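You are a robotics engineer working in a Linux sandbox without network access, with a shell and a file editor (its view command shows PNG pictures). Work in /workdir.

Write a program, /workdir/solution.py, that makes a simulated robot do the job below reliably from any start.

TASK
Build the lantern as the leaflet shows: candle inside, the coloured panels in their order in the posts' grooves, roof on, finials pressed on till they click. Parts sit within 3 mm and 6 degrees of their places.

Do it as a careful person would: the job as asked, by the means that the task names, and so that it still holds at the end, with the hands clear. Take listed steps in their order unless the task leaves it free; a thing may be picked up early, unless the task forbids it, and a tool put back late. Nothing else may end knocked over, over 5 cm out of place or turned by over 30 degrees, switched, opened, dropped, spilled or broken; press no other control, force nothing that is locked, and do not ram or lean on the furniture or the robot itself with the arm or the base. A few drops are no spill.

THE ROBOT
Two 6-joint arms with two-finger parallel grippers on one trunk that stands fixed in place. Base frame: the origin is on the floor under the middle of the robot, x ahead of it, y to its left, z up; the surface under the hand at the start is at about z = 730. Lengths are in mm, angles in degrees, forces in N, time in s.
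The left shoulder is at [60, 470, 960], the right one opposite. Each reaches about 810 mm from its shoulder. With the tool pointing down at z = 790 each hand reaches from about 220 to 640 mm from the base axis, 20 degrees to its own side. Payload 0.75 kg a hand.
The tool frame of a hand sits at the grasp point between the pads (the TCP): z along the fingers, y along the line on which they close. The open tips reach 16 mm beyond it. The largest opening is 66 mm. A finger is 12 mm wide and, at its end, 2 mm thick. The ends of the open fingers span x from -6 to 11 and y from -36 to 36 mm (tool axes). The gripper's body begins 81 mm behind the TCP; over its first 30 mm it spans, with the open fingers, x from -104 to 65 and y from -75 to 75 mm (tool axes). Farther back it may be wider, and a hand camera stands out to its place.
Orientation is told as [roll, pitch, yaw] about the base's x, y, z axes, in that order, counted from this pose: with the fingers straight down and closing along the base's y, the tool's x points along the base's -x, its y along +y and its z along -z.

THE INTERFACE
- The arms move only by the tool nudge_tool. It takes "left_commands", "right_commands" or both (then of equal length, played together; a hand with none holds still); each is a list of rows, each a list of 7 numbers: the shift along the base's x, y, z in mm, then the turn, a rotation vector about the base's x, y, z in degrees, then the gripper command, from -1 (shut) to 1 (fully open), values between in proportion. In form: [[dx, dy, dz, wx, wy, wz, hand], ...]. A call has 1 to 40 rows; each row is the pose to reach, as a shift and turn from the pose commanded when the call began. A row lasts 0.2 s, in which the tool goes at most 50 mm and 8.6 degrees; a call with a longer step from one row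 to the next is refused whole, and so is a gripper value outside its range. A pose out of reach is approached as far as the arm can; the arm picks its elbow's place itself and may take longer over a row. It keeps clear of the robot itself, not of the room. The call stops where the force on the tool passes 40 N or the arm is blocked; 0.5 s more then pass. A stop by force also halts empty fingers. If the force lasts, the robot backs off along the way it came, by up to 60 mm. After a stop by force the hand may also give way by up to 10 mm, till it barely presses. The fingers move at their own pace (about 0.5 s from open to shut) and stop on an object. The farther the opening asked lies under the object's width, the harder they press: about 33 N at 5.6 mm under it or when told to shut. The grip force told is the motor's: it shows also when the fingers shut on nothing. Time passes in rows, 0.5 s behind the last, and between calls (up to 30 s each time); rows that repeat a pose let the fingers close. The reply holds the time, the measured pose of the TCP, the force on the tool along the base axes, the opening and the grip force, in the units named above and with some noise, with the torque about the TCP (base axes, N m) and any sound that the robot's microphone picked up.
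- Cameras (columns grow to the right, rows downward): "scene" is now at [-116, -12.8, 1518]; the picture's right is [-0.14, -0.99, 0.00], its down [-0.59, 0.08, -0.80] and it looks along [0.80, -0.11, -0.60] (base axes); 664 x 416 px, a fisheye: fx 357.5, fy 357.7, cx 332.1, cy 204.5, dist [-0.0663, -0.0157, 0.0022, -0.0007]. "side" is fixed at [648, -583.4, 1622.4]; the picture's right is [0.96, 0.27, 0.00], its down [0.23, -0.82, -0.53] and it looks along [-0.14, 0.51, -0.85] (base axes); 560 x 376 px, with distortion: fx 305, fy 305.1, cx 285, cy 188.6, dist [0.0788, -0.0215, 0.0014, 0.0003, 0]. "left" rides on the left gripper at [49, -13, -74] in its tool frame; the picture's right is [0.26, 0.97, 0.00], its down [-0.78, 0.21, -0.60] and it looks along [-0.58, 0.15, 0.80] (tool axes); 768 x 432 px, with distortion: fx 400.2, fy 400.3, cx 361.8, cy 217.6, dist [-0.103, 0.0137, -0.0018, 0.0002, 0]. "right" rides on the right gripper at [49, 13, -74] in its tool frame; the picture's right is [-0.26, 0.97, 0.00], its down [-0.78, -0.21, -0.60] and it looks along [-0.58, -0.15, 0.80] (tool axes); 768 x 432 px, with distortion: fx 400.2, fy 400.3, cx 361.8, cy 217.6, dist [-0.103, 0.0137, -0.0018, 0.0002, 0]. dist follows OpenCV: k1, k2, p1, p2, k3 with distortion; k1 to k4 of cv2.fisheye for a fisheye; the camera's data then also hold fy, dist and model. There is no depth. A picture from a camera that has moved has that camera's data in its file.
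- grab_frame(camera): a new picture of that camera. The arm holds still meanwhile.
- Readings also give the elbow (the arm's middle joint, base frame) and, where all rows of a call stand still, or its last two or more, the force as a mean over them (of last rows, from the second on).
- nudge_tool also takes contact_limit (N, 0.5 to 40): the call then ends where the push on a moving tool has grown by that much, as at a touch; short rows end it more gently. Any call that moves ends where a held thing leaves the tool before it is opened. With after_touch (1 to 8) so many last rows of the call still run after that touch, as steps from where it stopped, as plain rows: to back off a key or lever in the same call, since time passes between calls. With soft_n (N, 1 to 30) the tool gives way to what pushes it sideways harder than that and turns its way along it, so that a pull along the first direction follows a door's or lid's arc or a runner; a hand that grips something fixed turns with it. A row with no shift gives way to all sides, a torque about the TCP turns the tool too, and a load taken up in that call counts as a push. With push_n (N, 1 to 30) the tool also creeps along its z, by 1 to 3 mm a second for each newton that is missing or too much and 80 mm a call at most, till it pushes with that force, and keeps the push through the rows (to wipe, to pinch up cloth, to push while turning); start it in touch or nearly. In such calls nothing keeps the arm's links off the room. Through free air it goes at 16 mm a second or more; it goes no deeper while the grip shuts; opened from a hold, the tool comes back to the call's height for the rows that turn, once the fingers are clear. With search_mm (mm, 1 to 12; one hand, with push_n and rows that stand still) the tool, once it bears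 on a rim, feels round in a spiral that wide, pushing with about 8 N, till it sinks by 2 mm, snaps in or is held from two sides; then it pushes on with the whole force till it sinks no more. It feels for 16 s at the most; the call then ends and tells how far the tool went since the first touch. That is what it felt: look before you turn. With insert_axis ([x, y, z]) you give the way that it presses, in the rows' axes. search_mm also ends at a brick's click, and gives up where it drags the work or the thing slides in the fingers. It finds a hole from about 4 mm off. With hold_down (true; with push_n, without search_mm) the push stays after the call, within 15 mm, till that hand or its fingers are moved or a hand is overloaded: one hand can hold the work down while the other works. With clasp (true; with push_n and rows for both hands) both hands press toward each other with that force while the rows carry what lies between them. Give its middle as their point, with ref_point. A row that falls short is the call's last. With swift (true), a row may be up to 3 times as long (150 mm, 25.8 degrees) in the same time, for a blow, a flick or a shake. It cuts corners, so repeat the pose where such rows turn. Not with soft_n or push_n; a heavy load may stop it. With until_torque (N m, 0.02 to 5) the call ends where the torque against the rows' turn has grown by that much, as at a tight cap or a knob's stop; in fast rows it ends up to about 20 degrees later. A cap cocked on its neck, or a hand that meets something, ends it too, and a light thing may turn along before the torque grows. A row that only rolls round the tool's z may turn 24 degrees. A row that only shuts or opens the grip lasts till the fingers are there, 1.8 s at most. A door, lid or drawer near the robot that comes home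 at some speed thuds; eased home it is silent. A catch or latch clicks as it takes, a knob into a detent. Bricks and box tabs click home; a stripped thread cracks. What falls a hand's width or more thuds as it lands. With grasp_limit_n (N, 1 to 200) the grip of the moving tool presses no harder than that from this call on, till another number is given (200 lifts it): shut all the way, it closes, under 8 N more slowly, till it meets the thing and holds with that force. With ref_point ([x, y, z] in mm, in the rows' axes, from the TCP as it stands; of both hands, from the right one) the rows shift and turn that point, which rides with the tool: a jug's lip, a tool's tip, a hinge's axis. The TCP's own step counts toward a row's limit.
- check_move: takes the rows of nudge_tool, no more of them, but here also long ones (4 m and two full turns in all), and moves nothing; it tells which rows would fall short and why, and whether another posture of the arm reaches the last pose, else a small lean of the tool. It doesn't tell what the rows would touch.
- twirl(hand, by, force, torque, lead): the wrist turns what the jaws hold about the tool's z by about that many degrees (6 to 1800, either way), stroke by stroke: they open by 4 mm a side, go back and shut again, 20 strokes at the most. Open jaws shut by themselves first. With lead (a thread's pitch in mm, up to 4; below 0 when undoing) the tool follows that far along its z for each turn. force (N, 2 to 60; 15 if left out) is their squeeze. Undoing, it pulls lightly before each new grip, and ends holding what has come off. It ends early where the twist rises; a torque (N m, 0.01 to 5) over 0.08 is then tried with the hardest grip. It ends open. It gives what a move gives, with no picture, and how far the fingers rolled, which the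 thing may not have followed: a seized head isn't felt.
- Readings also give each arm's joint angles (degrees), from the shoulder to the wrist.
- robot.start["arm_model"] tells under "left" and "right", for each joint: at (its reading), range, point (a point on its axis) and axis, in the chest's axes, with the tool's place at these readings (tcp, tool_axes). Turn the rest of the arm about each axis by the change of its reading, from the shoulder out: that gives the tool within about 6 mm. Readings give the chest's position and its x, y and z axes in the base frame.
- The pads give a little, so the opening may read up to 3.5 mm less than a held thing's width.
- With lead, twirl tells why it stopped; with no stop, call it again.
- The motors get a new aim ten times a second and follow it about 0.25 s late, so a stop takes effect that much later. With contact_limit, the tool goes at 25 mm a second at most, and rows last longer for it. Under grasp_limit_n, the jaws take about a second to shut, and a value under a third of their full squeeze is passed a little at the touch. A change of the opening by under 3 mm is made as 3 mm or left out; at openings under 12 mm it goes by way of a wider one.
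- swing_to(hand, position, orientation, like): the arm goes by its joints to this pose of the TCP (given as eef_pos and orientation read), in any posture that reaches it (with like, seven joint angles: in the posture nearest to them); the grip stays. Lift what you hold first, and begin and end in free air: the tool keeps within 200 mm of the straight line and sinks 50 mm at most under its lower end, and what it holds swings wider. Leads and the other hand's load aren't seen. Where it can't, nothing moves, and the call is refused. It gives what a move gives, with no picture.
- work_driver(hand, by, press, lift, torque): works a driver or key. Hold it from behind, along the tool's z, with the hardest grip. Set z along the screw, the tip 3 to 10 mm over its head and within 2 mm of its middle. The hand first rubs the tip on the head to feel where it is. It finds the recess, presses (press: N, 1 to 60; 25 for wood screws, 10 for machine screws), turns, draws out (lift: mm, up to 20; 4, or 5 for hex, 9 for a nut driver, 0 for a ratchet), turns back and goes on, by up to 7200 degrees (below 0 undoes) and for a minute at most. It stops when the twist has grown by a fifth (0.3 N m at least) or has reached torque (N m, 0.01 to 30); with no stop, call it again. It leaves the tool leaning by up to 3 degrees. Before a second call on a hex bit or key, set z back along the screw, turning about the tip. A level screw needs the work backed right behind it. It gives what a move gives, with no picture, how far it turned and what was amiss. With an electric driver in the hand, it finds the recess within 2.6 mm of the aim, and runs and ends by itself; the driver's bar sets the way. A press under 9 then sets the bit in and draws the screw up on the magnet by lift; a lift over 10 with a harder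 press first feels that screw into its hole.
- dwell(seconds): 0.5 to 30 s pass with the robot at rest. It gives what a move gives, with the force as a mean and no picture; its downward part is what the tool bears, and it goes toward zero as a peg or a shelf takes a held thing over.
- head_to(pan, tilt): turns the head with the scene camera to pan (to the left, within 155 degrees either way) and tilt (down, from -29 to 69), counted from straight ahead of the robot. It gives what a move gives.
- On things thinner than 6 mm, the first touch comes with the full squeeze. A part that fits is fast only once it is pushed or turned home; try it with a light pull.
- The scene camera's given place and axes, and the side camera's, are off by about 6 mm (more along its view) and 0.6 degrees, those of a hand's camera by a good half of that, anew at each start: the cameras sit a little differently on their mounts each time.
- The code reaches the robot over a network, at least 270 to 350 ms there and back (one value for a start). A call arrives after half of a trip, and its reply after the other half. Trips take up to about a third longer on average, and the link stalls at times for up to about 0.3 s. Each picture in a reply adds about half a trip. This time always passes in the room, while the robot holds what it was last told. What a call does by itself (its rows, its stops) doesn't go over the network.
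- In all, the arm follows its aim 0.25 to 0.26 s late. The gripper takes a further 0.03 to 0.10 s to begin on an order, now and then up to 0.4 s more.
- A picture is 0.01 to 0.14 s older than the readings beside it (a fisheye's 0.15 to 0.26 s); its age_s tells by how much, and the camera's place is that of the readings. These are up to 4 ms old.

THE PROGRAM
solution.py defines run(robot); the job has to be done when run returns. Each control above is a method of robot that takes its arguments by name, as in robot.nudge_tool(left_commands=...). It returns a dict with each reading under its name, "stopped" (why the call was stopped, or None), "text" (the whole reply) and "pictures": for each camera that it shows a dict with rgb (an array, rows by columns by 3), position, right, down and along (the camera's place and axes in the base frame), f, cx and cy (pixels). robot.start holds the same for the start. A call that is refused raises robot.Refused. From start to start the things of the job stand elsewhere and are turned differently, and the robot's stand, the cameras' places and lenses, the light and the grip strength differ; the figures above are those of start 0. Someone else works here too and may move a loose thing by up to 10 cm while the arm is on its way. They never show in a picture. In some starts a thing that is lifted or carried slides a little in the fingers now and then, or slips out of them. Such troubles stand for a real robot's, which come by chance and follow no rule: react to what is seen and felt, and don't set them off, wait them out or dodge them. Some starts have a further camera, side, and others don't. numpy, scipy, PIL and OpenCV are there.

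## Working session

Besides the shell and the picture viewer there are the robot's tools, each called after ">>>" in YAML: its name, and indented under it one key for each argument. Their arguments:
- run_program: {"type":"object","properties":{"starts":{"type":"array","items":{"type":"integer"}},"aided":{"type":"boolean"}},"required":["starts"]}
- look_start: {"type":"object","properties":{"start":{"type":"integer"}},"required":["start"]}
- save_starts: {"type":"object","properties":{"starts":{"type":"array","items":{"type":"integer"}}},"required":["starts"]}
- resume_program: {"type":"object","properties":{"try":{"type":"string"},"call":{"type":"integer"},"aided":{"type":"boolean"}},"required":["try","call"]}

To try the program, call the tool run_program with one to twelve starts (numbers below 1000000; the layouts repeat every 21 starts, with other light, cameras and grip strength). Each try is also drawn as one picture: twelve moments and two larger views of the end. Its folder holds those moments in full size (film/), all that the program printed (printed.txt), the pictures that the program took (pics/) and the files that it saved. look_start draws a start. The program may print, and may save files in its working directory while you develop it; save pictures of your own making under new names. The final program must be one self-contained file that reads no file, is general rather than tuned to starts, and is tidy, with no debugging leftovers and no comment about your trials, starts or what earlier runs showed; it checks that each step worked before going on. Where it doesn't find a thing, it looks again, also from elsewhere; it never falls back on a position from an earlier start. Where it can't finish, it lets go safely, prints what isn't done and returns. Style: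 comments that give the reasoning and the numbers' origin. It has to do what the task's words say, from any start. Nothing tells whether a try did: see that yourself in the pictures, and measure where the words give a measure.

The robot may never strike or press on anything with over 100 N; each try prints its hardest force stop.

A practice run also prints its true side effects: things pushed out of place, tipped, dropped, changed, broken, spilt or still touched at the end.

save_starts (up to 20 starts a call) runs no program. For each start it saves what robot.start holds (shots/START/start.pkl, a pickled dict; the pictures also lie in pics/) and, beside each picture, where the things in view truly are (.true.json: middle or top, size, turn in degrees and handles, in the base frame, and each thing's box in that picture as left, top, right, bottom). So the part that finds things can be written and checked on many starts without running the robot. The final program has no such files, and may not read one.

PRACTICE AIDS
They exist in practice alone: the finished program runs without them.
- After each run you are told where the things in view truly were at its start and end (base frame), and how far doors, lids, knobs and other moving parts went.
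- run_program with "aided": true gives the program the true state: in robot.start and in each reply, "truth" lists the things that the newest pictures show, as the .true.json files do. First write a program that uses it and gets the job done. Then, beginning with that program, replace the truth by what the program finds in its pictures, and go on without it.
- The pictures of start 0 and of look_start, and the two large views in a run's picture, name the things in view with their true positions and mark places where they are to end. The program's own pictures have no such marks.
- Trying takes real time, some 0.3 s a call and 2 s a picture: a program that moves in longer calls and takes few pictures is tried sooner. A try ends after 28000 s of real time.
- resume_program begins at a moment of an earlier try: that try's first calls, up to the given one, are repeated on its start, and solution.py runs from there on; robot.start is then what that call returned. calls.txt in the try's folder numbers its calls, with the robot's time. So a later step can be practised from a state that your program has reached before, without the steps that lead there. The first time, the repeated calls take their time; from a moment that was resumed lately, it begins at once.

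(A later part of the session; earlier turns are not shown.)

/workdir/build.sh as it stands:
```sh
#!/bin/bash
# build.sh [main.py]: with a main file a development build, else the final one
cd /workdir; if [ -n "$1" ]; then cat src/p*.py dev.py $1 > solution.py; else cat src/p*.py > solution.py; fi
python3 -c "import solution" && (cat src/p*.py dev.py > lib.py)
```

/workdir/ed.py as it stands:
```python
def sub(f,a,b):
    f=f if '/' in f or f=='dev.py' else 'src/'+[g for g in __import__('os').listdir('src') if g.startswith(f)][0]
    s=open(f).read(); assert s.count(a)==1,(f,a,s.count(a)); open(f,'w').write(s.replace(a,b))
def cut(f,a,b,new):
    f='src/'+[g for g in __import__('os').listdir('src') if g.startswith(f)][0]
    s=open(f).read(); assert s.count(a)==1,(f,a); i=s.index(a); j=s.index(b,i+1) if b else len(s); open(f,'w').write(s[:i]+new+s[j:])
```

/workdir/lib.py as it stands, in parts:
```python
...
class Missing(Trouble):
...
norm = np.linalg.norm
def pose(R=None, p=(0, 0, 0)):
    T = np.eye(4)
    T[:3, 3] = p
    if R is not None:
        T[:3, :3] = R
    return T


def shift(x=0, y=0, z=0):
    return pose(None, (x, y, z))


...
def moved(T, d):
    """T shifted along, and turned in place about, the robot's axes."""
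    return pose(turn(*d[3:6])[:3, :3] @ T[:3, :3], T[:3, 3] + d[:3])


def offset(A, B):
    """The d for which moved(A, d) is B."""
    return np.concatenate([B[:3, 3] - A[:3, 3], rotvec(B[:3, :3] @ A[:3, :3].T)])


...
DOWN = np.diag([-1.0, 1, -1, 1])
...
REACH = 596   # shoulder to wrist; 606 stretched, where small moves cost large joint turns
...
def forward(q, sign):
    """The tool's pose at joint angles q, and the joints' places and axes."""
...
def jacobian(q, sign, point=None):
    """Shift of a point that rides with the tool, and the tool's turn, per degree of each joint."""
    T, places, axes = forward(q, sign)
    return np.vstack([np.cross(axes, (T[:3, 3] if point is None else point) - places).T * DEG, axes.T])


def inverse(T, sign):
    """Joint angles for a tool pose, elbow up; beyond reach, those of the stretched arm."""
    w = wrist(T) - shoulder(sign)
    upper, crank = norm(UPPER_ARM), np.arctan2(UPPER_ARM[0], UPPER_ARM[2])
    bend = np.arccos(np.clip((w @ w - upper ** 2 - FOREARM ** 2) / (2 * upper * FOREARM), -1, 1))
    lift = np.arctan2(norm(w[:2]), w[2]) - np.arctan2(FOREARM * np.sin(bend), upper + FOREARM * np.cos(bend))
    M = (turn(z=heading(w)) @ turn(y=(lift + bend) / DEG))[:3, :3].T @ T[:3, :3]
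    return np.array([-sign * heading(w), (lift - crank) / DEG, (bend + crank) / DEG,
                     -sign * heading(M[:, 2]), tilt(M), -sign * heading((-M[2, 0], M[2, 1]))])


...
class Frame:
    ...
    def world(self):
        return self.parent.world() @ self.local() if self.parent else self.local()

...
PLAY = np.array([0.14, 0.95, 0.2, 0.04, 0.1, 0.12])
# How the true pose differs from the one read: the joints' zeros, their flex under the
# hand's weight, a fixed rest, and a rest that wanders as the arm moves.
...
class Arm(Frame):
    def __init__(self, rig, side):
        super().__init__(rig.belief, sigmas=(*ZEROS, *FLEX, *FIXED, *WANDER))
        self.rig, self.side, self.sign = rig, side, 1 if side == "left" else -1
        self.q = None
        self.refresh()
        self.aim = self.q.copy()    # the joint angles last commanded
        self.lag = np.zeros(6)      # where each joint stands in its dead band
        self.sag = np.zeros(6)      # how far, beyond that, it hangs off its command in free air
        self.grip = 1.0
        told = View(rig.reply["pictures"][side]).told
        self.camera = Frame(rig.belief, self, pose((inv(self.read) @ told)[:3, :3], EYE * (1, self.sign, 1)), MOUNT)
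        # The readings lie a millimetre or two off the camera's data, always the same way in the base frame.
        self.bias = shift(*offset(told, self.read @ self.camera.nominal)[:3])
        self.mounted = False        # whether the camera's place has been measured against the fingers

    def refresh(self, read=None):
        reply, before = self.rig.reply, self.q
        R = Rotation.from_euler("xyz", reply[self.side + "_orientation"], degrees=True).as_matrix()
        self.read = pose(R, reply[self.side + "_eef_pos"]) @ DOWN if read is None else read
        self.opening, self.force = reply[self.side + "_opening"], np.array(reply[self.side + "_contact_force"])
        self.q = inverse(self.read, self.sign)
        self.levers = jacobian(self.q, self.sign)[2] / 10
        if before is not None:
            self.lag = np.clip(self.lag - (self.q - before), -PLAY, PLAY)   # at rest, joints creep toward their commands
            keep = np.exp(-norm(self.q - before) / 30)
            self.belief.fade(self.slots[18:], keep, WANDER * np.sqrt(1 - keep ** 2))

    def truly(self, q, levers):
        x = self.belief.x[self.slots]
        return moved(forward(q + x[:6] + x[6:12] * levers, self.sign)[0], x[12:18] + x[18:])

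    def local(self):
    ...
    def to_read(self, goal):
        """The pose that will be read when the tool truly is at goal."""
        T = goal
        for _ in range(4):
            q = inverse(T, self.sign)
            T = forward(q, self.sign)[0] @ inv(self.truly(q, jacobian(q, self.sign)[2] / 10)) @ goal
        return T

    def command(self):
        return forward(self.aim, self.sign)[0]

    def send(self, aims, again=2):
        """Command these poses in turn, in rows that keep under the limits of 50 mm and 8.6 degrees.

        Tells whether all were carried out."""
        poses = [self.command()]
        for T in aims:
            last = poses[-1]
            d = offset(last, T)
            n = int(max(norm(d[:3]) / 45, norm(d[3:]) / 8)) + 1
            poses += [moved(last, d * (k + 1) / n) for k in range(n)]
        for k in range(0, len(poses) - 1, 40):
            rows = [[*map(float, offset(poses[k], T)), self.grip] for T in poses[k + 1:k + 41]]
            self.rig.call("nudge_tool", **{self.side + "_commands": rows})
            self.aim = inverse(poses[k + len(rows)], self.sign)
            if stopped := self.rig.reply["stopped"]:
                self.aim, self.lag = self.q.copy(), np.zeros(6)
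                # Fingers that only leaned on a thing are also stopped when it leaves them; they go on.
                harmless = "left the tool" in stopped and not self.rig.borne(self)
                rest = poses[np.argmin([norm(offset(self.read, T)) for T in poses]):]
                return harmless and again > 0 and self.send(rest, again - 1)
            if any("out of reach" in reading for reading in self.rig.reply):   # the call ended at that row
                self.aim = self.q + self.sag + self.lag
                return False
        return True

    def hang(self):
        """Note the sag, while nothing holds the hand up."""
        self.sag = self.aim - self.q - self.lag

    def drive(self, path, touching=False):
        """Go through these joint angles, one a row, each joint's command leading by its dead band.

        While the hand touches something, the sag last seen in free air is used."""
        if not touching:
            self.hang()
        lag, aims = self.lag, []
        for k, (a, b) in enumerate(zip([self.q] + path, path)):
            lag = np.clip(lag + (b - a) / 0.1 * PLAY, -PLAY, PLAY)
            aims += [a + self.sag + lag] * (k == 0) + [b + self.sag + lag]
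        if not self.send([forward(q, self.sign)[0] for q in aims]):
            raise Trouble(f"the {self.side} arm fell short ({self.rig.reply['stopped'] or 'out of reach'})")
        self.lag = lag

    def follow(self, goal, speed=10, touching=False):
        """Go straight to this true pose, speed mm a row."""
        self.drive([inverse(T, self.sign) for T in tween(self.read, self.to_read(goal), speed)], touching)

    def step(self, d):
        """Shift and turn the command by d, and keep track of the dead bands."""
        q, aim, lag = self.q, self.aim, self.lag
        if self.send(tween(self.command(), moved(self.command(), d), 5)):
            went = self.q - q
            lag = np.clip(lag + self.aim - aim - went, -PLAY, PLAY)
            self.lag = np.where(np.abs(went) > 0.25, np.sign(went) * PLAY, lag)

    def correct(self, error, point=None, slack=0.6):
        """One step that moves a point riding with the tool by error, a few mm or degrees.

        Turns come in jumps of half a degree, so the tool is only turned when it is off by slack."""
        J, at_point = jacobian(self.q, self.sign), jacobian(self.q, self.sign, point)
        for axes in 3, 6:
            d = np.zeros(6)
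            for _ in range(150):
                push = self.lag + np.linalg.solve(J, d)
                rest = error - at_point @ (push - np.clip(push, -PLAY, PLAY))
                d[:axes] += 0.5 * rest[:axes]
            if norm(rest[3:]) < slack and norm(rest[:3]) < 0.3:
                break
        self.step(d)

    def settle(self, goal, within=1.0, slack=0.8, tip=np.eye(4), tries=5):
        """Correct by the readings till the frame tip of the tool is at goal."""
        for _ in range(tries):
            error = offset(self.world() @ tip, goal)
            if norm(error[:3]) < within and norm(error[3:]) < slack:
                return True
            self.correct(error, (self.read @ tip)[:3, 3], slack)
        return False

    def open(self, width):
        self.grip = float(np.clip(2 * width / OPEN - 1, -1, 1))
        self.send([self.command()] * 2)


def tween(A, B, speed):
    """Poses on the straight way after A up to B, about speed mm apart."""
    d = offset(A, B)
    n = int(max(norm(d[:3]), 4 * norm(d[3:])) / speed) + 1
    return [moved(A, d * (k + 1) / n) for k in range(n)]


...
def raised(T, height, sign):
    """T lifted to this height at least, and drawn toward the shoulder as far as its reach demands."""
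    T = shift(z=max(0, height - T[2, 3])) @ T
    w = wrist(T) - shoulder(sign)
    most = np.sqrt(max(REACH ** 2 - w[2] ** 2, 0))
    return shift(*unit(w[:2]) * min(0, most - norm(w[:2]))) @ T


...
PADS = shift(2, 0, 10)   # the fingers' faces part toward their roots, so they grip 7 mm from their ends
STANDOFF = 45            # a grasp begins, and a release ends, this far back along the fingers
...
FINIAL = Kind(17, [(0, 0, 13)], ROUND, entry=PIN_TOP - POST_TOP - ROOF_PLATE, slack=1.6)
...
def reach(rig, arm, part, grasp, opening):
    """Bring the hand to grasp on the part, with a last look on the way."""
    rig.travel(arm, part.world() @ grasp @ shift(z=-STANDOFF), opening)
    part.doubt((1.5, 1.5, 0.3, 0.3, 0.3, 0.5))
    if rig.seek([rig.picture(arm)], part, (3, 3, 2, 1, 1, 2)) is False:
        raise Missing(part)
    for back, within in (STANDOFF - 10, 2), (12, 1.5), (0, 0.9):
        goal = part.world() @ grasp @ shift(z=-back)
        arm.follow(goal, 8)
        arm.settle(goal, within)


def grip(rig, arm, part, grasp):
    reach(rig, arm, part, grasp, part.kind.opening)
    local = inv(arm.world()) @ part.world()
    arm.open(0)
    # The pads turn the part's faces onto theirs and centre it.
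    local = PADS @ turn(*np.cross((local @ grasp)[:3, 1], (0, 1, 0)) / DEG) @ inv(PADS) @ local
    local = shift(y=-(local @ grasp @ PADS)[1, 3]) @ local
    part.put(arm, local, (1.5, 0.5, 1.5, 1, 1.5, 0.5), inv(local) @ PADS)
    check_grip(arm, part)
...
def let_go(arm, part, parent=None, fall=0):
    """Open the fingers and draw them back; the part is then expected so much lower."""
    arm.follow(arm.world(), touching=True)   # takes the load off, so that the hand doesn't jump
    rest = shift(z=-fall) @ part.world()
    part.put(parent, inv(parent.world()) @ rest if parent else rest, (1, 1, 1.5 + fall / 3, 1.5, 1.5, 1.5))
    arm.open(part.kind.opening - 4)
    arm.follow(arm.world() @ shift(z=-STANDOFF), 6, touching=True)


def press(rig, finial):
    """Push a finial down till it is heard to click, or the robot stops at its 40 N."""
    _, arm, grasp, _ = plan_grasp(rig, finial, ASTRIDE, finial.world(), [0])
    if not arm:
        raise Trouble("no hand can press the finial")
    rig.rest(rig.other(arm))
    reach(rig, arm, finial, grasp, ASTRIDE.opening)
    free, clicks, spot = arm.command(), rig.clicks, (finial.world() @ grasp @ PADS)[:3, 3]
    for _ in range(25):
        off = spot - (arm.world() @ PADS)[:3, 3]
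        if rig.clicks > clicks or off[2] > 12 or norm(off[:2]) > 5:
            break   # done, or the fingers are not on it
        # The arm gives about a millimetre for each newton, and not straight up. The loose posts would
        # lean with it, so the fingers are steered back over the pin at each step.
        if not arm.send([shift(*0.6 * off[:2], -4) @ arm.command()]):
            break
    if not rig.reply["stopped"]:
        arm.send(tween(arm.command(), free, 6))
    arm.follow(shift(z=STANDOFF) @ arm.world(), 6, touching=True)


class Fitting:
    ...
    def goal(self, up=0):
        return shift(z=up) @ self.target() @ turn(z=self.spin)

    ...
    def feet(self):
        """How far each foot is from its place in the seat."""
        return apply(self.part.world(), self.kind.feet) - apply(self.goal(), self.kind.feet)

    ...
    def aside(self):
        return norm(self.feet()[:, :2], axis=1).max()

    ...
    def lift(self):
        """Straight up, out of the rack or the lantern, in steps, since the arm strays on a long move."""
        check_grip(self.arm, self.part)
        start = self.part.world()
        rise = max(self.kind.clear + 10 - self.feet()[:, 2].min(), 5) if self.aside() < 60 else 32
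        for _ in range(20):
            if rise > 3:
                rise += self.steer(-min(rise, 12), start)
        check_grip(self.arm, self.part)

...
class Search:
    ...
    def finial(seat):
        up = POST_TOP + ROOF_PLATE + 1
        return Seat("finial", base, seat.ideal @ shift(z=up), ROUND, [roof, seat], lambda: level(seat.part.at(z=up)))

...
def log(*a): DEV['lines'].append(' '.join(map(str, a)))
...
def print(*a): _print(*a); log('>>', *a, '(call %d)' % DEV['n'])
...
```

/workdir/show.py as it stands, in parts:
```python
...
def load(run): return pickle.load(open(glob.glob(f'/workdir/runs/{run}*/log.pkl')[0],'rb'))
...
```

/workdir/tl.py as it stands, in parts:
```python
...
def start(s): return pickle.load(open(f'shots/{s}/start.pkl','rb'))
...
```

```bash
cd /workdir && cat > sagfit.py <<'E'
from lib import *
import pickle,glob
np.set_printoptions(precision=2)
def read(r,s): return pose(Rotation.from_euler("xyz", r[s+"_orientation"], degrees=True).as_matrix(), r[s+"_eef_pos"])@DOWN
X=[];Y=[];E0=[]
for f in sorted(glob.glob('runs/042_*/log.pkl'))[:8]:
    L=pickle.load(open(f,'rb')); last=None; sig={}
    for c in L['calls']:
        r=c['r']
        if c['name']=='nudge_tool' and last is not None:
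            s='left' if 'left_commands' in c['kw'] else 'right'; sg=1 if s=='left' else -1
            rows=np.array(c['kw'][s+'_commands'])[:,:6]; A,B=read(last,s),read(r,s)
            if len(rows)>=6 and not r['stopped'] and norm(rows[-1,:3])>60:
                qs=np.array([inverse(moved(A,d),sg) for d in rows]); lag=np.zeros(6)
                for a,b in zip(qs,qs[1:]): lag=np.clip(lag+(b-a)/1.0,-1,1)
                if sig.get(s) is not None:
                    qa,qb=inverse(A,sg),inverse(B,sg); Ja,Jb=jacobian(qa,sg),jacobian(qb,sg)
                    X.append(np.hstack([Jb-Ja,Jb*(Jb[2]/10)-Ja*(Ja[2]/10),Jb*lag-Ja*sig[s]])); Y.append(rows[-1]-offset(A,B))
                sig[s]=lag
            elif norm(rows[-1])>0: sig[s]=None
        if 'left_eef_pos' in r: last=r
X=np.array(X);Y=np.array(Y);W=np.array([1,1,1,4,4,4.]); print(len(X))
def fit(cols,name):
    A=(X[:,:,cols]*W[:,None]).reshape(-1,len(cols)); y=(Y*W).ravel(); k=np.linalg.solve(A.T@A+np.eye(len(cols)),A.T@y); res=Y-X[:,:,cols]@k
    print(name,k,'\n   rms',res.std(0),'95%',np.percentile(norm(res[:,:3],axis=1),[50,95,100]))
P=list(range(12,18))
fit(P,'play'); fit(list(range(6))+P,'const'); fit([7,8,9,10]+P,'lever'); fit([1,2,4,7,8,9,10]+P,'both'); fit([7]+P,'j2 lever');fit([1]+P,'j2')
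E
python3 sagfit.py
```

```text
724
play [ 0.22  0.59  0.71 -0.07  0.31  0.22] 
   rms [2.46 2.89 6.12 0.81 0.93 0.36] 95% [ 4.95 15.1  26.02]
const [ 0.61 -1.64  0.38 -0.55  0.12 -0.4   0.16  0.81  0.53 -0.15  0.29  0.13] 
   rms [2.14 2.48 3.41 0.86 0.94 0.4 ] 95% [ 4.16  8.82 15.74]
lever [ 1.72 -0.46 -3.73  0.03  0.24  0.88  0.44  0.04  0.26  0.15] 
   rms [2.14 2.36 2.72 0.7  0.77 0.39] 95% [ 3.97  7.57 13.28]
both [ 1.38 -0.52  0.06  2.96 -0.82 -3.83  0.35  0.2   0.95  0.42  0.05  0.27  0.15] 
   rms [1.92 2.27 2.75 0.74 0.61 0.38] 95% [ 3.64  7.43 13.53]
j2 lever [ 1.66  0.21  0.86  0.45 -0.09  0.25  0.18] 
   rms [2.   2.04 2.68 0.82 0.88 0.36] 95% [ 3.69  7.01 13.32]
j2 [-1.16  0.22  0.7   0.57 -0.09  0.25  0.18] 
   rms [2.44 2.18 4.04 0.78 1.03 0.37] 95% [ 4.19 10.45 18.46]
```

```bash
cd /workdir && python3 - <<'E'
from ed import *
sub('p4','''# How the true pose differs''','''SAG = np.array([0, 1.7, 0, 0, 0, 0])   # the shoulder hangs under its command, in step with its lever; fitted to long moves
# How the true pose differs''')
sub('p4','''        self.sag = np.zeros(6)      # how far, beyond that, it hangs off its command in free air
''','')
sub('p4','''        self.levers = jacobian(self.q, self.sign)[2] / 10
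''','''        self.levers = levers(self.q, self.sign)
''')
sub('p4','''    def truly(self, q, levers):
        x = self.belief.x[self.slots]
        return moved(forward(q + x[:6] + x[6:12] * levers, self.sign)[0], x[12:18] + x[18:])
''','''    def truly(self, q, loads):
        x = self.belief.x[self.slots]
        return moved(forward(q + x[:6] + x[6:12] * loads, self.sign)[0], x[12:18] + x[18:])
''')
sub('p4','self.truly(q, jacobian(q, self.sign)[2] / 10)','self.truly(q, levers(q, self.sign))')
sub('p1','''def inverse(T, sign):''','''def levers(q, sign):
    """How hard the hand's weight bears on each joint; about 1 for the shoulder of an arm held far out."""
    return jacobian(q, sign)[2] / 10


def inverse(T, sign):''')
sub('p4','''                self.aim = self.q + self.sag + self.lag
                return False''','''                self.hang()
                return False''')
cut('p4','    def hang(self):','        if not self.send([forward','''    def aim_for(self, q, lag):
        return q + SAG * levers(q, self.sign) + lag

    def hang(self):
        """The robot doesn't tell its command, but while nothing holds the hand up, that follows from the reading."""
        self.aim = self.aim_for(self.q, self.lag)

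    def drive(self, path, touching=False):
        """Go through these joint angles, one a row, each joint's command leading by its dead band.

        If the hand touches something, the first row takes the load off."""
        if not touching:
            self.hang()
        lag, aims = self.lag, []
        for k, (a, b) in enumerate(zip([self.q] + path, path)):
            lag = np.clip(lag + (b - a) / 0.1 * PLAY, -PLAY, PLAY)
            aims += [self.aim_for(a, lag)] * (k == 0) + [self.aim_for(b, lag)]
''')
sub('p4','''        self.step(d)

    def settle(self, goal, within=1.0, slack=0.8, tip=np.eye(4), tries=5):
        """Correct by the readings till the frame tip of the tool is at goal."""
        for _ in range(tries):
            error = offset(self.world() @ tip, goal)
            if norm(error[:3]) < within and norm(error[3:]) < slack:
                return True
            self.correct(error, (self.read @ tip)[:3, 3], slack)
        return False
''','''        # The dead bands make 20 mm at most; near full stretch the sum above may run away.
        self.step(d if norm(d - error) < 30 else error)

    def settle(self, goal, within=1.0, tip=np.eye(4)):
        """Correct by the readings till the frame tip of the tool is at goal, or something holds it up."""
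        for _ in range(5):
            error = offset(self.world() @ tip, goal)
            landed = error[2] < -3 and self.force[2] > 10   # friction alone reads less than that upward
            if landed or norm(error[:3]) < within and norm(error[3:]) < 0.8:
                break
            self.correct(error, (self.read @ tip)[:3, 3], 0.8)
''')
sub('p6','''        arm.settle(goal, within)


def grip''','''        arm.settle(goal, within)
        if offset(arm.world(), goal)[2] < -5:   # the fingers have landed on something
            draw_back(arm)
            raise Missing(part)


def draw_back(arm):
    arm.follow(arm.world() @ shift(z=-STANDOFF), 6, touching=True)


def grip''')
sub('p6','''    arm.open(part.kind.opening - 4)
    arm.follow(arm.world() @ shift(z=-STANDOFF), 6, touching=True)
''','''    arm.open(part.kind.opening - 4)
    draw_back(arm)
''')
sub('p6','''    free, clicks, spot = arm.command(), rig.clicks, (finial.world() @ grasp @ PADS)[:3, 3]
''','''    clicks, spot = rig.clicks, (finial.world() @ grasp @ PADS)[:3, 3]
''')
sub('p6','''    if not rig.reply["stopped"]:
        arm.send(tween(arm.command(), free, 6))
    arm.follow(shift(z=STANDOFF) @ arm.world(), 6, touching=True)
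''','''    arm.follow(arm.world(), touching=True)
    arm.open(FINIAL.width + 10)   # the point may have wedged the fingers apart, so that they grip the bulb
    draw_back(arm)
''')
sub('p6','''        rise = max(self.kind.clear + 10 - self.feet()[:, 2].min(), 5) if self.aside() < 60 else 32
''','''        rise = self.source[2, 3] + 32 - start[2, 3]
        if self.aside() < 60:
            rise = self.kind.clear + 10 - self.feet()[:, 2].min()
''')
sub('p5','''    most = np.sqrt(max(REACH ** 2 - w[2] ** 2, 0))''','''    most = np.sqrt(max((REACH - 10) ** 2 - w[2] ** 2, 0))''')
E
grep -n "settle(\|\.sag\|tween(" src/*.py dev.py
```

```text
src/p2_shapes.py:8:def between(a, b, step):
src/p2_shapes.py:35:        points = between(a, b, self.step)
src/p2_shapes.py:66:            rows = [span if j == k else between(*span, 4 * self.step) for j, span in enumerate(spans)]
src/p2_shapes.py:73:            for r, z in between((r0, z0), (r1, z1), 2.5 * self.step):
src/p2_shapes.py:94:                points = between(*ends, self.step)
src/p4_belief.py:215:        self.drive([inverse(T, self.sign) for T in tween(self.read, self.to_read(goal), speed)], touching)
src/p4_belief.py:220:        if self.send(tween(self.command(), moved(self.command(), d), 5)):
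src/p4_belief.py:241:    def settle(self, goal, within=1.0, tip=np.eye(4)):
src/p4_belief.py:255:def tween(A, B, speed):
src/p6_skills.py:128:        arm.settle(goal, within)
src/p6_skills.py:292:            self.arm.settle(shift(z=up) @ tool)
src/p6_skills.py:299:        self.arm.settle(self.goal(up + 10), 1.5, tip=self.part.local())
src/p7_search.py:210:    lines, misfits = np.array([[(9.2, y, z) for z in between(10, POST_TOP, 3)] for y in (-6, 0, 6)]), []
src/p8_job.py:128:        for T in tween(start, corner, 50) + tween(corner, goal, 50):
```

```bash
cd /workdir
./build.sh x0.py && echo ok
```

```text
ok
```

>>> run_program:
  starts: [163,164,165,166,167,168,169,170,171,174,179,200]
  aided: true

```text
start 163: the program ran to its end; ended at 1785 s after 972 calls; force stops 0; side effects: none; picture: runs/043_start163/film.png
truly, at the start (base frame, mm): lantern base middle [575.0, -99.0, 741.0], turned -90.0 degrees; candle holder middle [488.0, 348.0, 745.0], turned 48.0 degrees; battery candle middle [324.0, 228.0, 748.0], turned -151.0 degrees; grooved post middle [593.0, 253.0, 812.0], turned -90.0 degrees; red panel middle [549.0, -282.0, 792.0], turned -87.0 degrees; grooved post middle [593.0, 193.0, 812.0], turned 0.0 degrees; yellow panel middle [461.0, -286.0, 792.0], turned -87.0 degrees; grooved post middle [593.0, 133.0, 812.0], turned 0.0 degrees; green panel middle [593.0, -280.0, 792.0], turned -87.0 degrees; grooved post middle [593.0, 73.0, 812.0], turned -90.0 degrees; blue panel middle [505.0, -284.0, 792.0], turned -87.0 degrees; domed roof middle [536.0, -423.0, 766.0], turned -87.0 degrees; brass finial middle [473.0, 123.0, 751.0], turned -90.0 degrees; brass finial middle [473.0, 68.0, 751.0], turned -90.0 degrees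; brass finial middle [525.0, 123.0, 751.0], turned -90.0 degrees; brass finial middle [525.0, 68.0, 751.0], turned -90.0 degrees
truly, at the end (base frame, mm): lantern base middle [321.0, -11.0, 741.0], turned -90.0 degrees; candle holder middle [321.0, -12.0, 753.0], turned 3.0 degrees; battery candle middle [321.0, -11.0, 779.0], turned -152.0 degrees; grooved post middle [272.0, 39.0, 812.0], turned -90.0 degrees; red panel middle [270.0, -12.0, 808.0], turned -91.0 degrees; grooved post middle [371.0, -62.0, 813.0], turned 89.0 degrees; yellow panel middle [320.0, -61.0, 808.0], turned 180.0 degrees; grooved post middle [270.0, -61.0, 812.0], turned -1.0 degrees; green panel middle [371.0, -11.0, 808.0], turned -91.0 degrees; grooved post middle [372.0, 38.0, 812.0], turned 180.0 degrees; blue panel middle [322.0, 38.0, 808.0], turned 180.0 degrees; domed roof middle [321.0, -11.0, 897.0], turned 0.0 degrees; brass finial middle [372.0, 38.0, 891.0], turned -106.0 degrees; brass finial middle [272.0, 39.0, 891.0], turned -120.0 degrees; brass finial middle [270.0, -61.0, 891.0], turned -135.0 degrees; brass finial middle [370.0, -62.0, 891.0], turned -106.0 degrees
The lantern is built.
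cpu 288 s, 211 pictures, last: done, press [14, 18, 23, 17]

start 164: the program ran to its end; ended at 1743 s after 1039 calls; force stops 0; side effects: none; picture: runs/043_start164/film.png
truly, at the start (base frame, mm): lantern base middle [551.0, -95.0, 741.0], turned -86.0 degrees; candle holder middle [321.0, 261.0, 745.0], turned 13.0 degrees; battery candle middle [494.0, 253.0, 754.0], turned -29.0 degrees; grooved post middle [593.0, 253.0, 812.0], turned -90.0 degrees; red panel middle [558.0, -277.0, 792.0], turned -90.0 degrees; grooved post middle [593.0, 193.0, 812.0], turned 0.0 degrees; yellow panel middle [470.0, -277.0, 792.0], turned -90.0 degrees; grooved post middle [593.0, 133.0, 812.0], turned 0.0 degrees; green panel middle [602.0, -277.0, 792.0], turned -90.0 degrees; grooved post middle [593.0, 73.0, 812.0], turned -90.0 degrees; blue panel middle [514.0, -277.0, 792.0], turned -90.0 degrees; domed roof middle [538.0, -417.0, 766.0], turned -90.0 degrees; brass finial middle [473.0, 123.0, 751.0], turned -90.0 degrees; brass finial middle [473.0, 68.0, 751.0], turned -90.0 degrees; brass finial middle [525.0, 123.0, 751.0], turned -90.0 degrees; brass finial middle [525.0, 68.0, 751.0], turned -90.0 degrees
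truly, at the end (base frame, mm): lantern base middle [316.0, -10.0, 741.0], turned -90.0 degrees; candle holder middle [316.0, -10.0, 753.0], turned -18.0 degrees; battery candle middle [315.0, -9.0, 779.0], turned -119.0 degrees; grooved post middle [266.0, 41.0, 812.0], turned -90.0 degrees; red panel middle [266.0, -9.0, 808.0], turned -91.0 degrees; grooved post middle [366.0, -60.0, 812.0], turned 89.0 degrees; yellow panel middle [316.0, -60.0, 808.0], turned 179.0 degrees; grooved post middle [266.0, -59.0, 812.0], turned -1.0 degrees; green panel middle [367.0, -10.0, 808.0], turned -90.0 degrees; grooved post middle [366.0, 40.0, 812.0], turned 180.0 degrees; blue panel middle [316.0, 41.0, 808.0], turned 179.0 degrees; domed roof middle [316.0, -10.0, 897.0], turned 0.0 degrees; brass finial middle [266.0, 41.0, 891.0], turned -136.0 degrees; brass finial middle [366.0, 40.0, 891.0], turned -121.0 degrees; brass finial middle [266.0, -59.0, 891.0], turned -136.0 degrees; brass finial middle [366.0, -60.0, 891.0], turned -106.0 degrees
Trouble: the holder is not where it was
The lantern is built.
cpu 278 s, 198 pictures, last: done, press [17, 19, 21, 25]

start 165: the program ran to its end; ended at 1705 s after 913 calls; force stops 0; side effects: none; picture: runs/043_start165/film.png
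truly, at the start (base frame, mm): lantern base middle [562.0, -91.0, 741.0], turned -76.0 degrees; candle holder middle [373.0, 249.0, 745.0], turned 141.0 degrees; battery candle middle [467.0, 252.0, 754.0], turned -58.0 degrees; grooved post middle [593.0, 253.0, 812.0], turned -90.0 degrees; red panel middle [538.0, -275.0, 792.0], turned -89.0 degrees; grooved post middle [593.0, 193.0, 812.0], turned 0.0 degrees; yellow panel middle [450.0, -277.0, 792.0], turned -89.0 degrees; grooved post middle [593.0, 133.0, 812.0], turned 0.0 degrees; green panel middle [582.0, -275.0, 792.0], turned -89.0 degrees; grooved post middle [593.0, 73.0, 812.0], turned -90.0 degrees; blue panel middle [494.0, -276.0, 792.0], turned -89.0 degrees; domed roof middle [521.0, -416.0, 766.0], turned -89.0 degrees; brass finial middle [473.0, 123.0, 751.0], turned -90.0 degrees; brass finial middle [473.0, 68.0, 751.0], turned -90.0 degrees; brass finial middle [525.0, 123.0, 751.0], turned -90.0 degrees; brass finial middle [525.0, 68.0, 751.0], turned -90.0 degrees
truly, at the end (base frame, mm): lantern base middle [309.0, -10.0, 741.0], turned -90.0 degrees; candle holder middle [309.0, -10.0, 753.0], turned 126.0 degrees; battery candle middle [310.0, -9.0, 779.0], turned -74.0 degrees; grooved post middle [259.0, 41.0, 812.0], turned -91.0 degrees; red panel middle [259.0, -10.0, 808.0], turned -90.0 degrees; grooved post middle [360.0, -60.0, 812.0], turned 90.0 degrees; yellow panel middle [310.0, -59.0, 808.0], turned 180.0 degrees; grooved post middle [259.0, -60.0, 812.0], turned 0.0 degrees; green panel middle [360.0, -10.0, 808.0], turned -90.0 degrees; grooved post middle [360.0, 40.0, 812.0], turned -180.0 degrees; blue panel middle [310.0, 41.0, 808.0], turned -180.0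 degrees; domed roof middle [309.0, -10.0, 897.0], turned 0.0 degrees; brass finial middle [259.0, 41.0, 891.0], turned -141.0 degrees; brass finial middle [360.0, 40.0, 891.0], turned -93.0 degrees; brass finial middle [259.0, -60.0, 891.0], turned -108.0 degrees; brass finial middle [360.0, -60.0, 891.0], turned -104.0 degrees
Trouble: the left arm fell short (out of reach)
The lantern is built.
cpu 280 s, 196 pictures, last: done, press [17, 20, 5, 26]

start 166: the program ran to its end; ended at 1805 s after 997 calls; force stops 0; side effects: none; picture: runs/043_start166/film.png
truly, at the start (base frame, mm): lantern base middle [552.0, -110.0, 741.0], turned -84.0 degrees; candle holder middle [343.0, 254.0, 745.0], turned 58.0 degrees; battery candle middle [498.0, 193.0, 754.0], turned -90.0 degrees; grooved post middle [593.0, 253.0, 812.0], turned -90.0 degrees; red panel middle [556.0, -281.0, 792.0], turned -91.0 degrees; grooved post middle [593.0, 193.0, 812.0], turned 0.0 degrees; yellow panel middle [468.0, -281.0, 792.0], turned -91.0 degrees; grooved post middle [593.0, 133.0, 812.0], turned 0.0 degrees; green panel middle [600.0, -282.0, 792.0], turned -91.0 degrees; grooved post middle [593.0, 73.0, 812.0], turned -90.0 degrees; blue panel middle [512.0, -281.0, 792.0], turned -91.0 degrees; domed roof middle [535.0, -421.0, 766.0], turned -91.0 degrees; brass finial middle [473.0, 123.0, 751.0], turned -90.0 degrees; brass finial middle [473.0, 68.0, 751.0], turned -90.0 degrees; brass finial middle [525.0, 123.0, 751.0], turned -90.0 degrees; brass finial middle [525.0, 68.0, 751.0], turned -90.0 degrees
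truly, at the end (base frame, mm): lantern base middle [313.0, -3.0, 741.0], turned -91.0 degrees; candle holder middle [314.0, -3.0, 753.0], turned 42.0 degrees; battery candle middle [313.0, -3.0, 779.0], turned -32.0 degrees; grooved post middle [264.0, 49.0, 812.0], turned -91.0 degrees; red panel middle [263.0, -1.0, 808.0], turned -91.0 degrees; grooved post middle [363.0, -54.0, 812.0], turned 89.0 degrees; yellow panel middle [313.0, -53.0, 808.0], turned 179.0 degrees; grooved post middle [263.0, -52.0, 812.0], turned -2.0 degrees; green panel middle [364.0, -4.0, 808.0], turned -91.0 degrees; grooved post middle [365.0, 47.0, 812.0], turned 179.0 degrees; blue panel middle [314.0, 47.0, 808.0], turned 179.0 degrees; domed roof middle [314.0, -3.0, 897.0], turned -1.0 degrees; brass finial middle [264.0, 49.0, 891.0], turned -106.0 degrees; brass finial middle [365.0, 47.0, 891.0], turned -87.0 degrees; brass finial middle [263.0, -52.0, 891.0], turned -134.0 degrees; brass finial middle [363.0, -54.0, 891.0], turned -108.0 degrees
The lantern is built.
cpu 289 s, 188 pictures, last: done, press [23, 26, 14, 28]

start 167: the program ran to its end; ended at 1886 s after 996 calls; force stops 0; side effects: none; picture: runs/043_start167/film.png
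truly, at the start (base frame, mm): lantern base middle [591.0, -98.0, 741.0], turned -177.0 degrees; candle holder middle [304.0, 189.0, 745.0], turned 35.0 degrees; battery candle middle [498.0, 193.0, 754.0], turned -90.0 degrees; grooved post middle [593.0, 253.0, 812.0], turned -90.0 degrees; red panel middle [552.0, -279.0, 792.0], turned -92.0 degrees; grooved post middle [593.0, 193.0, 812.0], turned 0.0 degrees; yellow panel middle [464.0, -276.0, 792.0], turned -92.0 degrees; grooved post middle [593.0, 133.0, 812.0], turned 0.0 degrees; green panel middle [596.0, -281.0, 792.0], turned -92.0 degrees; grooved post middle [593.0, 73.0, 812.0], turned -90.0 degrees; blue panel middle [508.0, -278.0, 792.0], turned -92.0 degrees; domed roof middle [526.0, -418.0, 766.0], turned -92.0 degrees; brass finial middle [473.0, 123.0, 751.0], turned -90.0 degrees; brass finial middle [473.0, 68.0, 751.0], turned -90.0 degrees; brass finial middle [525.0, 123.0, 751.0], turned -90.0 degrees; brass finial middle [525.0, 68.0, 751.0], turned -90.0 degrees
truly, at the end (base frame, mm): lantern base middle [323.0, -9.0, 741.0], turned 178.0 degrees; candle holder middle [323.0, -10.0, 753.0], turned 17.0 degrees; battery candle middle [324.0, -9.0, 779.0], turned -17.0 degrees; grooved post middle [275.0, 42.0, 813.0], turned -92.0 degrees; red panel middle [273.0, -8.0, 808.0], turned -92.0 degrees; grooved post middle [372.0, -61.0, 813.0], turned 87.0 degrees; yellow panel middle [321.0, -59.0, 808.0], turned 179.0 degrees; grooved post middle [272.0, -58.0, 812.0], turned -2.0 degrees; green panel middle [373.0, -10.0, 808.0], turned -92.0 degrees; grooved post middle [375.0, 39.0, 812.0], turned 178.0 degrees; blue panel middle [325.0, 41.0, 808.0], turned 178.0 degrees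; domed roof middle [323.0, -10.0, 897.0], turned -2.0 degrees; brass finial middle [275.0, 42.0, 891.0], turned -106.0 degrees; brass finial middle [375.0, 39.0, 891.0], turned -136.0 degrees; brass finial middle [272.0, -58.0, 891.0], turned -137.0 degrees; brass finial middle [371.0, -61.0, 891.0], turned -107.0 degrees
The lantern is built.
cpu 291 s, 205 pictures, last: done, press [26, 3, 17, 13]

start 168: the program ran to its end; ended at 1750 s after 979 calls; force stops 1, the hardest at 40 N; side effects: none; picture: runs/043_start168/film.png
truly, at the start (base frame, mm): lantern base middle [564.0, -75.0, 741.0], turned -90.0 degrees; candle holder middle [498.0, 263.0, 751.0], turned -90.0 degrees; battery candle middle [498.0, 193.0, 754.0], turned -90.0 degrees; grooved post middle [593.0, 253.0, 812.0], turned -90.0 degrees; red panel middle [558.0, -277.0, 792.0], turned -90.0 degrees; grooved post middle [593.0, 193.0, 812.0], turned 0.0 degrees; yellow panel middle [470.0, -277.0, 792.0], turned -90.0 degrees; grooved post middle [593.0, 133.0, 812.0], turned 0.0 degrees; green panel middle [602.0, -277.0, 792.0], turned -90.0 degrees; grooved post middle [593.0, 73.0, 812.0], turned -90.0 degrees; blue panel middle [514.0, -277.0, 792.0], turned -90.0 degrees; domed roof middle [538.0, -417.0, 766.0], turned -90.0 degrees; brass finial middle [473.0, 123.0, 751.0], turned -90.0 degrees; brass finial middle [473.0, 68.0, 751.0], turned -90.0 degrees; brass finial middle [525.0, 123.0, 751.0], turned -90.0 degrees; brass finial middle [525.0, 68.0, 751.0], turned -90.0 degrees
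truly, at the end (base frame, mm): lantern base middle [325.0, -11.0, 741.0], turned -91.0 degrees; candle holder middle [325.0, -11.0, 753.0], turned 177.0 degrees; battery candle middle [325.0, -11.0, 779.0], turned -16.0 degrees; grooved post middle [276.0, 40.0, 812.0], turned -91.0 degrees; red panel middle [275.0, -10.0, 808.0], turned -91.0 degrees; grooved post middle [374.0, -62.0, 812.0], turned 88.0 degrees; yellow panel middle [325.0, -61.0, 808.0], turned 179.0 degrees; grooved post middle [274.0, -60.0, 812.0], turned -2.0 degrees; green panel middle [376.0, -12.0, 808.0], turned -91.0 degrees; grooved post middle [377.0, 38.0, 812.0], turned 179.0 degrees; blue panel middle [327.0, 39.0, 808.0], turned 179.0 degrees; domed roof middle [325.0, -11.0, 897.0], turned -1.0 degrees; brass finial middle [276.0, 40.0, 891.0], turned -107.0 degrees; brass finial middle [274.0, -60.0, 891.0], turned -76.0 degrees; brass finial middle [377.0, 38.0, 891.0], turned -131.0 degrees; brass finial middle [375.0, -62.0, 891.0], turned -108.0 degrees
Trouble: the right arm fell short (stopped in row 6 (right hand): the held thing left the tool; the commanded pose is now the measured one)
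Trouble: the roof is not where it was
Trouble: the finial is not where it was
The lantern is built.
cpu 286 s, 192 pictures, last: done, press [16, 36, 21, 21]

start 169: the program ran to its end; ended at 1666 s after 930 calls; force stops 0; side effects: none; picture: runs/043_start169/film.png
truly, at the start (base frame, mm): lantern base middle [536.0, -161.0, 741.0], turned -89.0 degrees; candle holder middle [480.0, 155.0, 751.0], turned 150.0 degrees; battery candle middle [351.0, 246.0, 748.0], turned -48.0 degrees; grooved post middle [593.0, 203.0, 812.0], turned -90.0 degrees; red panel middle [553.0, -332.0, 792.0], turned -87.0 degrees; grooved post middle [593.0, 143.0, 812.0], turned 0.0 degrees; yellow panel middle [465.0, -337.0, 792.0], turned -87.0 degrees; grooved post middle [593.0, 83.0, 812.0], turned 0.0 degrees; green panel middle [596.0, -330.0, 792.0], turned -87.0 degrees; grooved post middle [593.0, 23.0, 812.0], turned -90.0 degrees; blue panel middle [509.0, -334.0, 792.0], turned -87.0 degrees; domed roof middle [540.0, -473.0, 766.0], turned -87.0 degrees; brass finial middle [473.0, 73.0, 751.0], turned -90.0 degrees; brass finial middle [473.0, 18.0, 751.0], turned -90.0 degrees; brass finial middle [525.0, 73.0, 751.0], turned -90.0 degrees; brass finial middle [525.0, 18.0, 751.0], turned -90.0 degrees
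truly, at the end (base frame, mm): lantern base middle [316.0, -11.0, 741.0], turned -91.0 degrees; candle holder middle [315.0, -10.0, 753.0], turned 133.0 degrees; battery candle middle [316.0, -11.0, 779.0], turned -94.0 degrees; grooved post middle [267.0, 39.0, 812.0], turned -90.0 degrees; red panel middle [266.0, -11.0, 808.0], turned -91.0 degrees; grooved post middle [365.0, -61.0, 813.0], turned 89.0 degrees; yellow panel middle [315.0, -61.0, 808.0], turned 180.0 degrees; grooved post middle [265.0, -61.0, 812.0], turned -1.0 degrees; green panel middle [365.0, -11.0, 808.0], turned -91.0 degrees; grooved post middle [366.0, 38.0, 812.0], turned 177.0 degrees; blue panel middle [317.0, 39.0, 808.0], turned 0.0 degrees; domed roof middle [315.0, -11.0, 897.0], turned -1.0 degrees; brass finial middle [265.0, -61.0, 891.0], turned -58.0 degrees; brass finial middle [267.0, 39.0, 891.0], turned -62.0 degrees; brass finial middle [366.0, 38.0, 891.0], turned -91.0 degrees; brass finial middle [365.0, -61.0, 891.0], turned -109.0 degrees
The lantern is built.
cpu 273 s, 197 pictures, last: done, press [17, 29, 22, 30]

start 170: the simulator could not run this start; take another

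start 171: the simulator could not run this start; take another

start 174: the program ran to its end; ended at 1678 s after 950 calls; force stops 0; side effects: none; picture: runs/043_start174/film.png
truly, at the start (base frame, mm): lantern base middle [559.0, -82.0, 741.0], turned -86.0 degrees; candle holder middle [419.0, 198.0, 747.0], turned -56.0 degrees; battery candle middle [288.0, 233.0, 748.0], turned 146.0 degrees; grooved post middle [593.0, 253.0, 812.0], turned -90.0 degrees; red panel middle [558.0, -277.0, 792.0], turned -90.0 degrees; grooved post middle [593.0, 193.0, 812.0], turned 0.0 degrees; yellow panel middle [470.0, -277.0, 792.0], turned -90.0 degrees; grooved post middle [593.0, 133.0, 812.0], turned 0.0 degrees; green panel middle [602.0, -277.0, 792.0], turned -90.0 degrees; grooved post middle [593.0, 73.0, 812.0], turned -90.0 degrees; blue panel middle [514.0, -277.0, 792.0], turned -90.0 degrees; domed roof middle [538.0, -417.0, 766.0], turned -90.0 degrees; brass finial middle [473.0, 123.0, 751.0], turned -90.0 degrees; brass finial middle [473.0, 68.0, 751.0], turned -90.0 degrees; brass finial middle [525.0, 123.0, 751.0], turned -90.0 degrees; brass finial middle [525.0, 68.0, 751.0], turned -90.0 degrees
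truly, at the end (base frame, mm): lantern base middle [320.0, -10.0, 741.0], turned -91.0 degrees; candle holder middle [321.0, -10.0, 753.0], turned -72.0 degrees; battery candle middle [320.0, -10.0, 779.0], turned 115.0 degrees; grooved post middle [271.0, 41.0, 813.0], turned -91.0 degrees; red panel middle [270.0, -9.0, 808.0], turned -91.0 degrees; grooved post middle [370.0, -60.0, 813.0], turned 89.0 degrees; yellow panel middle [320.0, -60.0, 808.0], turned 179.0 degrees; grooved post middle [270.0, -59.0, 812.0], turned 1.0 degrees; green panel middle [371.0, -10.0, 808.0], turned -91.0 degrees; grooved post middle [371.0, 40.0, 812.0], turned 180.0 degrees; blue panel middle [321.0, 40.0, 808.0], turned 180.0 degrees; domed roof middle [320.0, -10.0, 897.0], turned 0.0 degrees; brass finial middle [371.0, 40.0, 891.0], turned -105.0 degrees; brass finial middle [271.0, 41.0, 891.0], turned -150.0 degrees; brass finial middle [270.0, -59.0, 891.0], turned -136.0 degrees; brass finial middle [370.0, -60.0, 891.0], turned -92.0 degrees
The lantern is built.
cpu 282 s, 196 pictures, last: done, press [30, 29, 28, 26]

start 179: the program ran to its end; ended at 1694 s after 951 calls; force stops 0; side effects: none; picture: runs/043_start179/film.png
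truly, at the start (base frame, mm): lantern base middle [569.0, -105.0, 741.0], turned -97.0 degrees; candle holder middle [454.0, 213.0, 751.0], turned -34.0 degrees; battery candle middle [365.0, 216.0, 748.0], turned 129.0 degrees; grooved post middle [593.0, 253.0, 812.0], turned -90.0 degrees; red panel middle [556.0, -285.0, 792.0], turned -92.0 degrees; grooved post middle [593.0, 193.0, 812.0], turned 0.0 degrees; yellow panel middle [468.0, -281.0, 792.0], turned -92.0 degrees; grooved post middle [593.0, 133.0, 812.0], turned 0.0 degrees; green panel middle [600.0, -287.0, 792.0], turned -92.0 degrees; grooved post middle [593.0, 73.0, 812.0], turned -90.0 degrees; blue panel middle [512.0, -283.0, 792.0], turned -92.0 degrees; domed roof middle [531.0, -424.0, 766.0], turned -92.0 degrees; brass finial middle [473.0, 123.0, 751.0], turned -90.0 degrees; brass finial middle [473.0, 68.0, 751.0], turned -90.0 degrees; brass finial middle [525.0, 123.0, 751.0], turned -90.0 degrees; brass finial middle [525.0, 68.0, 751.0], turned -90.0 degrees
truly, at the end (base frame, mm): lantern base middle [316.0, -11.0, 741.0], turned -90.0 degrees; candle holder middle [317.0, -12.0, 753.0], turned -64.0 degrees; battery candle middle [316.0, -12.0, 779.0], turned 112.0 degrees; grooved post middle [267.0, 39.0, 812.0], turned -90.0 degrees; red panel middle [267.0, -11.0, 808.0], turned -90.0 degrees; grooved post middle [366.0, -62.0, 812.0], turned 91.0 degrees; yellow panel middle [317.0, -62.0, 808.0], turned 180.0 degrees; grooved post middle [266.0, -61.0, 812.0], turned -4.0 degrees; green panel middle [366.0, -12.0, 808.0], turned -90.0 degrees; grooved post middle [366.0, 38.0, 812.0], turned 179.0 degrees; blue panel middle [317.0, 39.0, 808.0], turned 180.0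 degrees; domed roof middle [316.0, -11.0, 897.0], turned 0.0 degrees; brass finial middle [267.0, 39.0, 891.0], turned -104.0 degrees; brass finial middle [366.0, 38.0, 891.0], turned -88.0 degrees; brass finial middle [266.0, -61.0, 891.0], turned -134.0 degrees; brass finial middle [366.0, -62.0, 891.0], turned -107.0 degrees
The lantern is built.
cpu 288 s, 194 pictures, last: done, press [24, 13, 25, 24]

start 200: the program ran to its end; ended at 1655 s after 953 calls; force stops 0; side effects: none; picture: runs/043_start200/film.png
truly, at the start (base frame, mm): lantern base middle [569.0, -105.0, 741.0], turned -97.0 degrees; candle holder middle [454.0, 213.0, 751.0], turned -34.0 degrees; battery candle middle [365.0, 216.0, 748.0], turned 129.0 degrees; grooved post middle [593.0, 253.0, 812.0], turned -90.0 degrees; red panel middle [556.0, -285.0, 792.0], turned -92.0 degrees; grooved post middle [593.0, 193.0, 812.0], turned 0.0 degrees; yellow panel middle [468.0, -281.0, 792.0], turned -92.0 degrees; grooved post middle [593.0, 133.0, 812.0], turned 0.0 degrees; green panel middle [600.0, -287.0, 792.0], turned -92.0 degrees; grooved post middle [593.0, 73.0, 812.0], turned -90.0 degrees; blue panel middle [512.0, -283.0, 792.0], turned -92.0 degrees; domed roof middle [531.0, -424.0, 766.0], turned -92.0 degrees; brass finial middle [473.0, 123.0, 751.0], turned -90.0 degrees; brass finial middle [473.0, 68.0, 751.0], turned -90.0 degrees; brass finial middle [525.0, 123.0, 751.0], turned -90.0 degrees; brass finial middle [525.0, 68.0, 751.0], turned -90.0 degrees
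truly, at the end (base frame, mm): lantern base middle [320.0, -17.0, 741.0], turned -92.0 degrees; candle holder middle [319.0, -17.0, 753.0], turned -66.0 degrees; battery candle middle [319.0, -18.0, 779.0], turned 111.0 degrees; grooved post middle [271.0, 34.0, 812.0], turned -91.0 degrees; red panel middle [271.0, -16.0, 808.0], turned -92.0 degrees; grooved post middle [369.0, -69.0, 812.0], turned 87.0 degrees; yellow panel middle [319.0, -68.0, 808.0], turned 178.0 degrees; grooved post middle [268.0, -66.0, 812.0], turned -2.0 degrees; green panel middle [371.0, -19.0, 808.0], turned -92.0 degrees; grooved post middle [371.0, 31.0, 812.0], turned 179.0 degrees; blue panel middle [322.0, 33.0, 808.0], turned 179.0 degrees; domed roof middle [319.0, -18.0, 897.0], turned -1.0 degrees; brass finial middle [271.0, 34.0, 891.0], turned -107.0 degrees; brass finial middle [371.0, 31.0, 891.0], turned -126.0 degrees; brass finial middle [268.0, -66.0, 891.0], turned -133.0 degrees; brass finial middle [369.0, -69.0, 891.0], turned -108.0 degrees
The lantern is built.
cpu 287 s, 206 pictures, last: done, press [24, 26, 24, 26]
```

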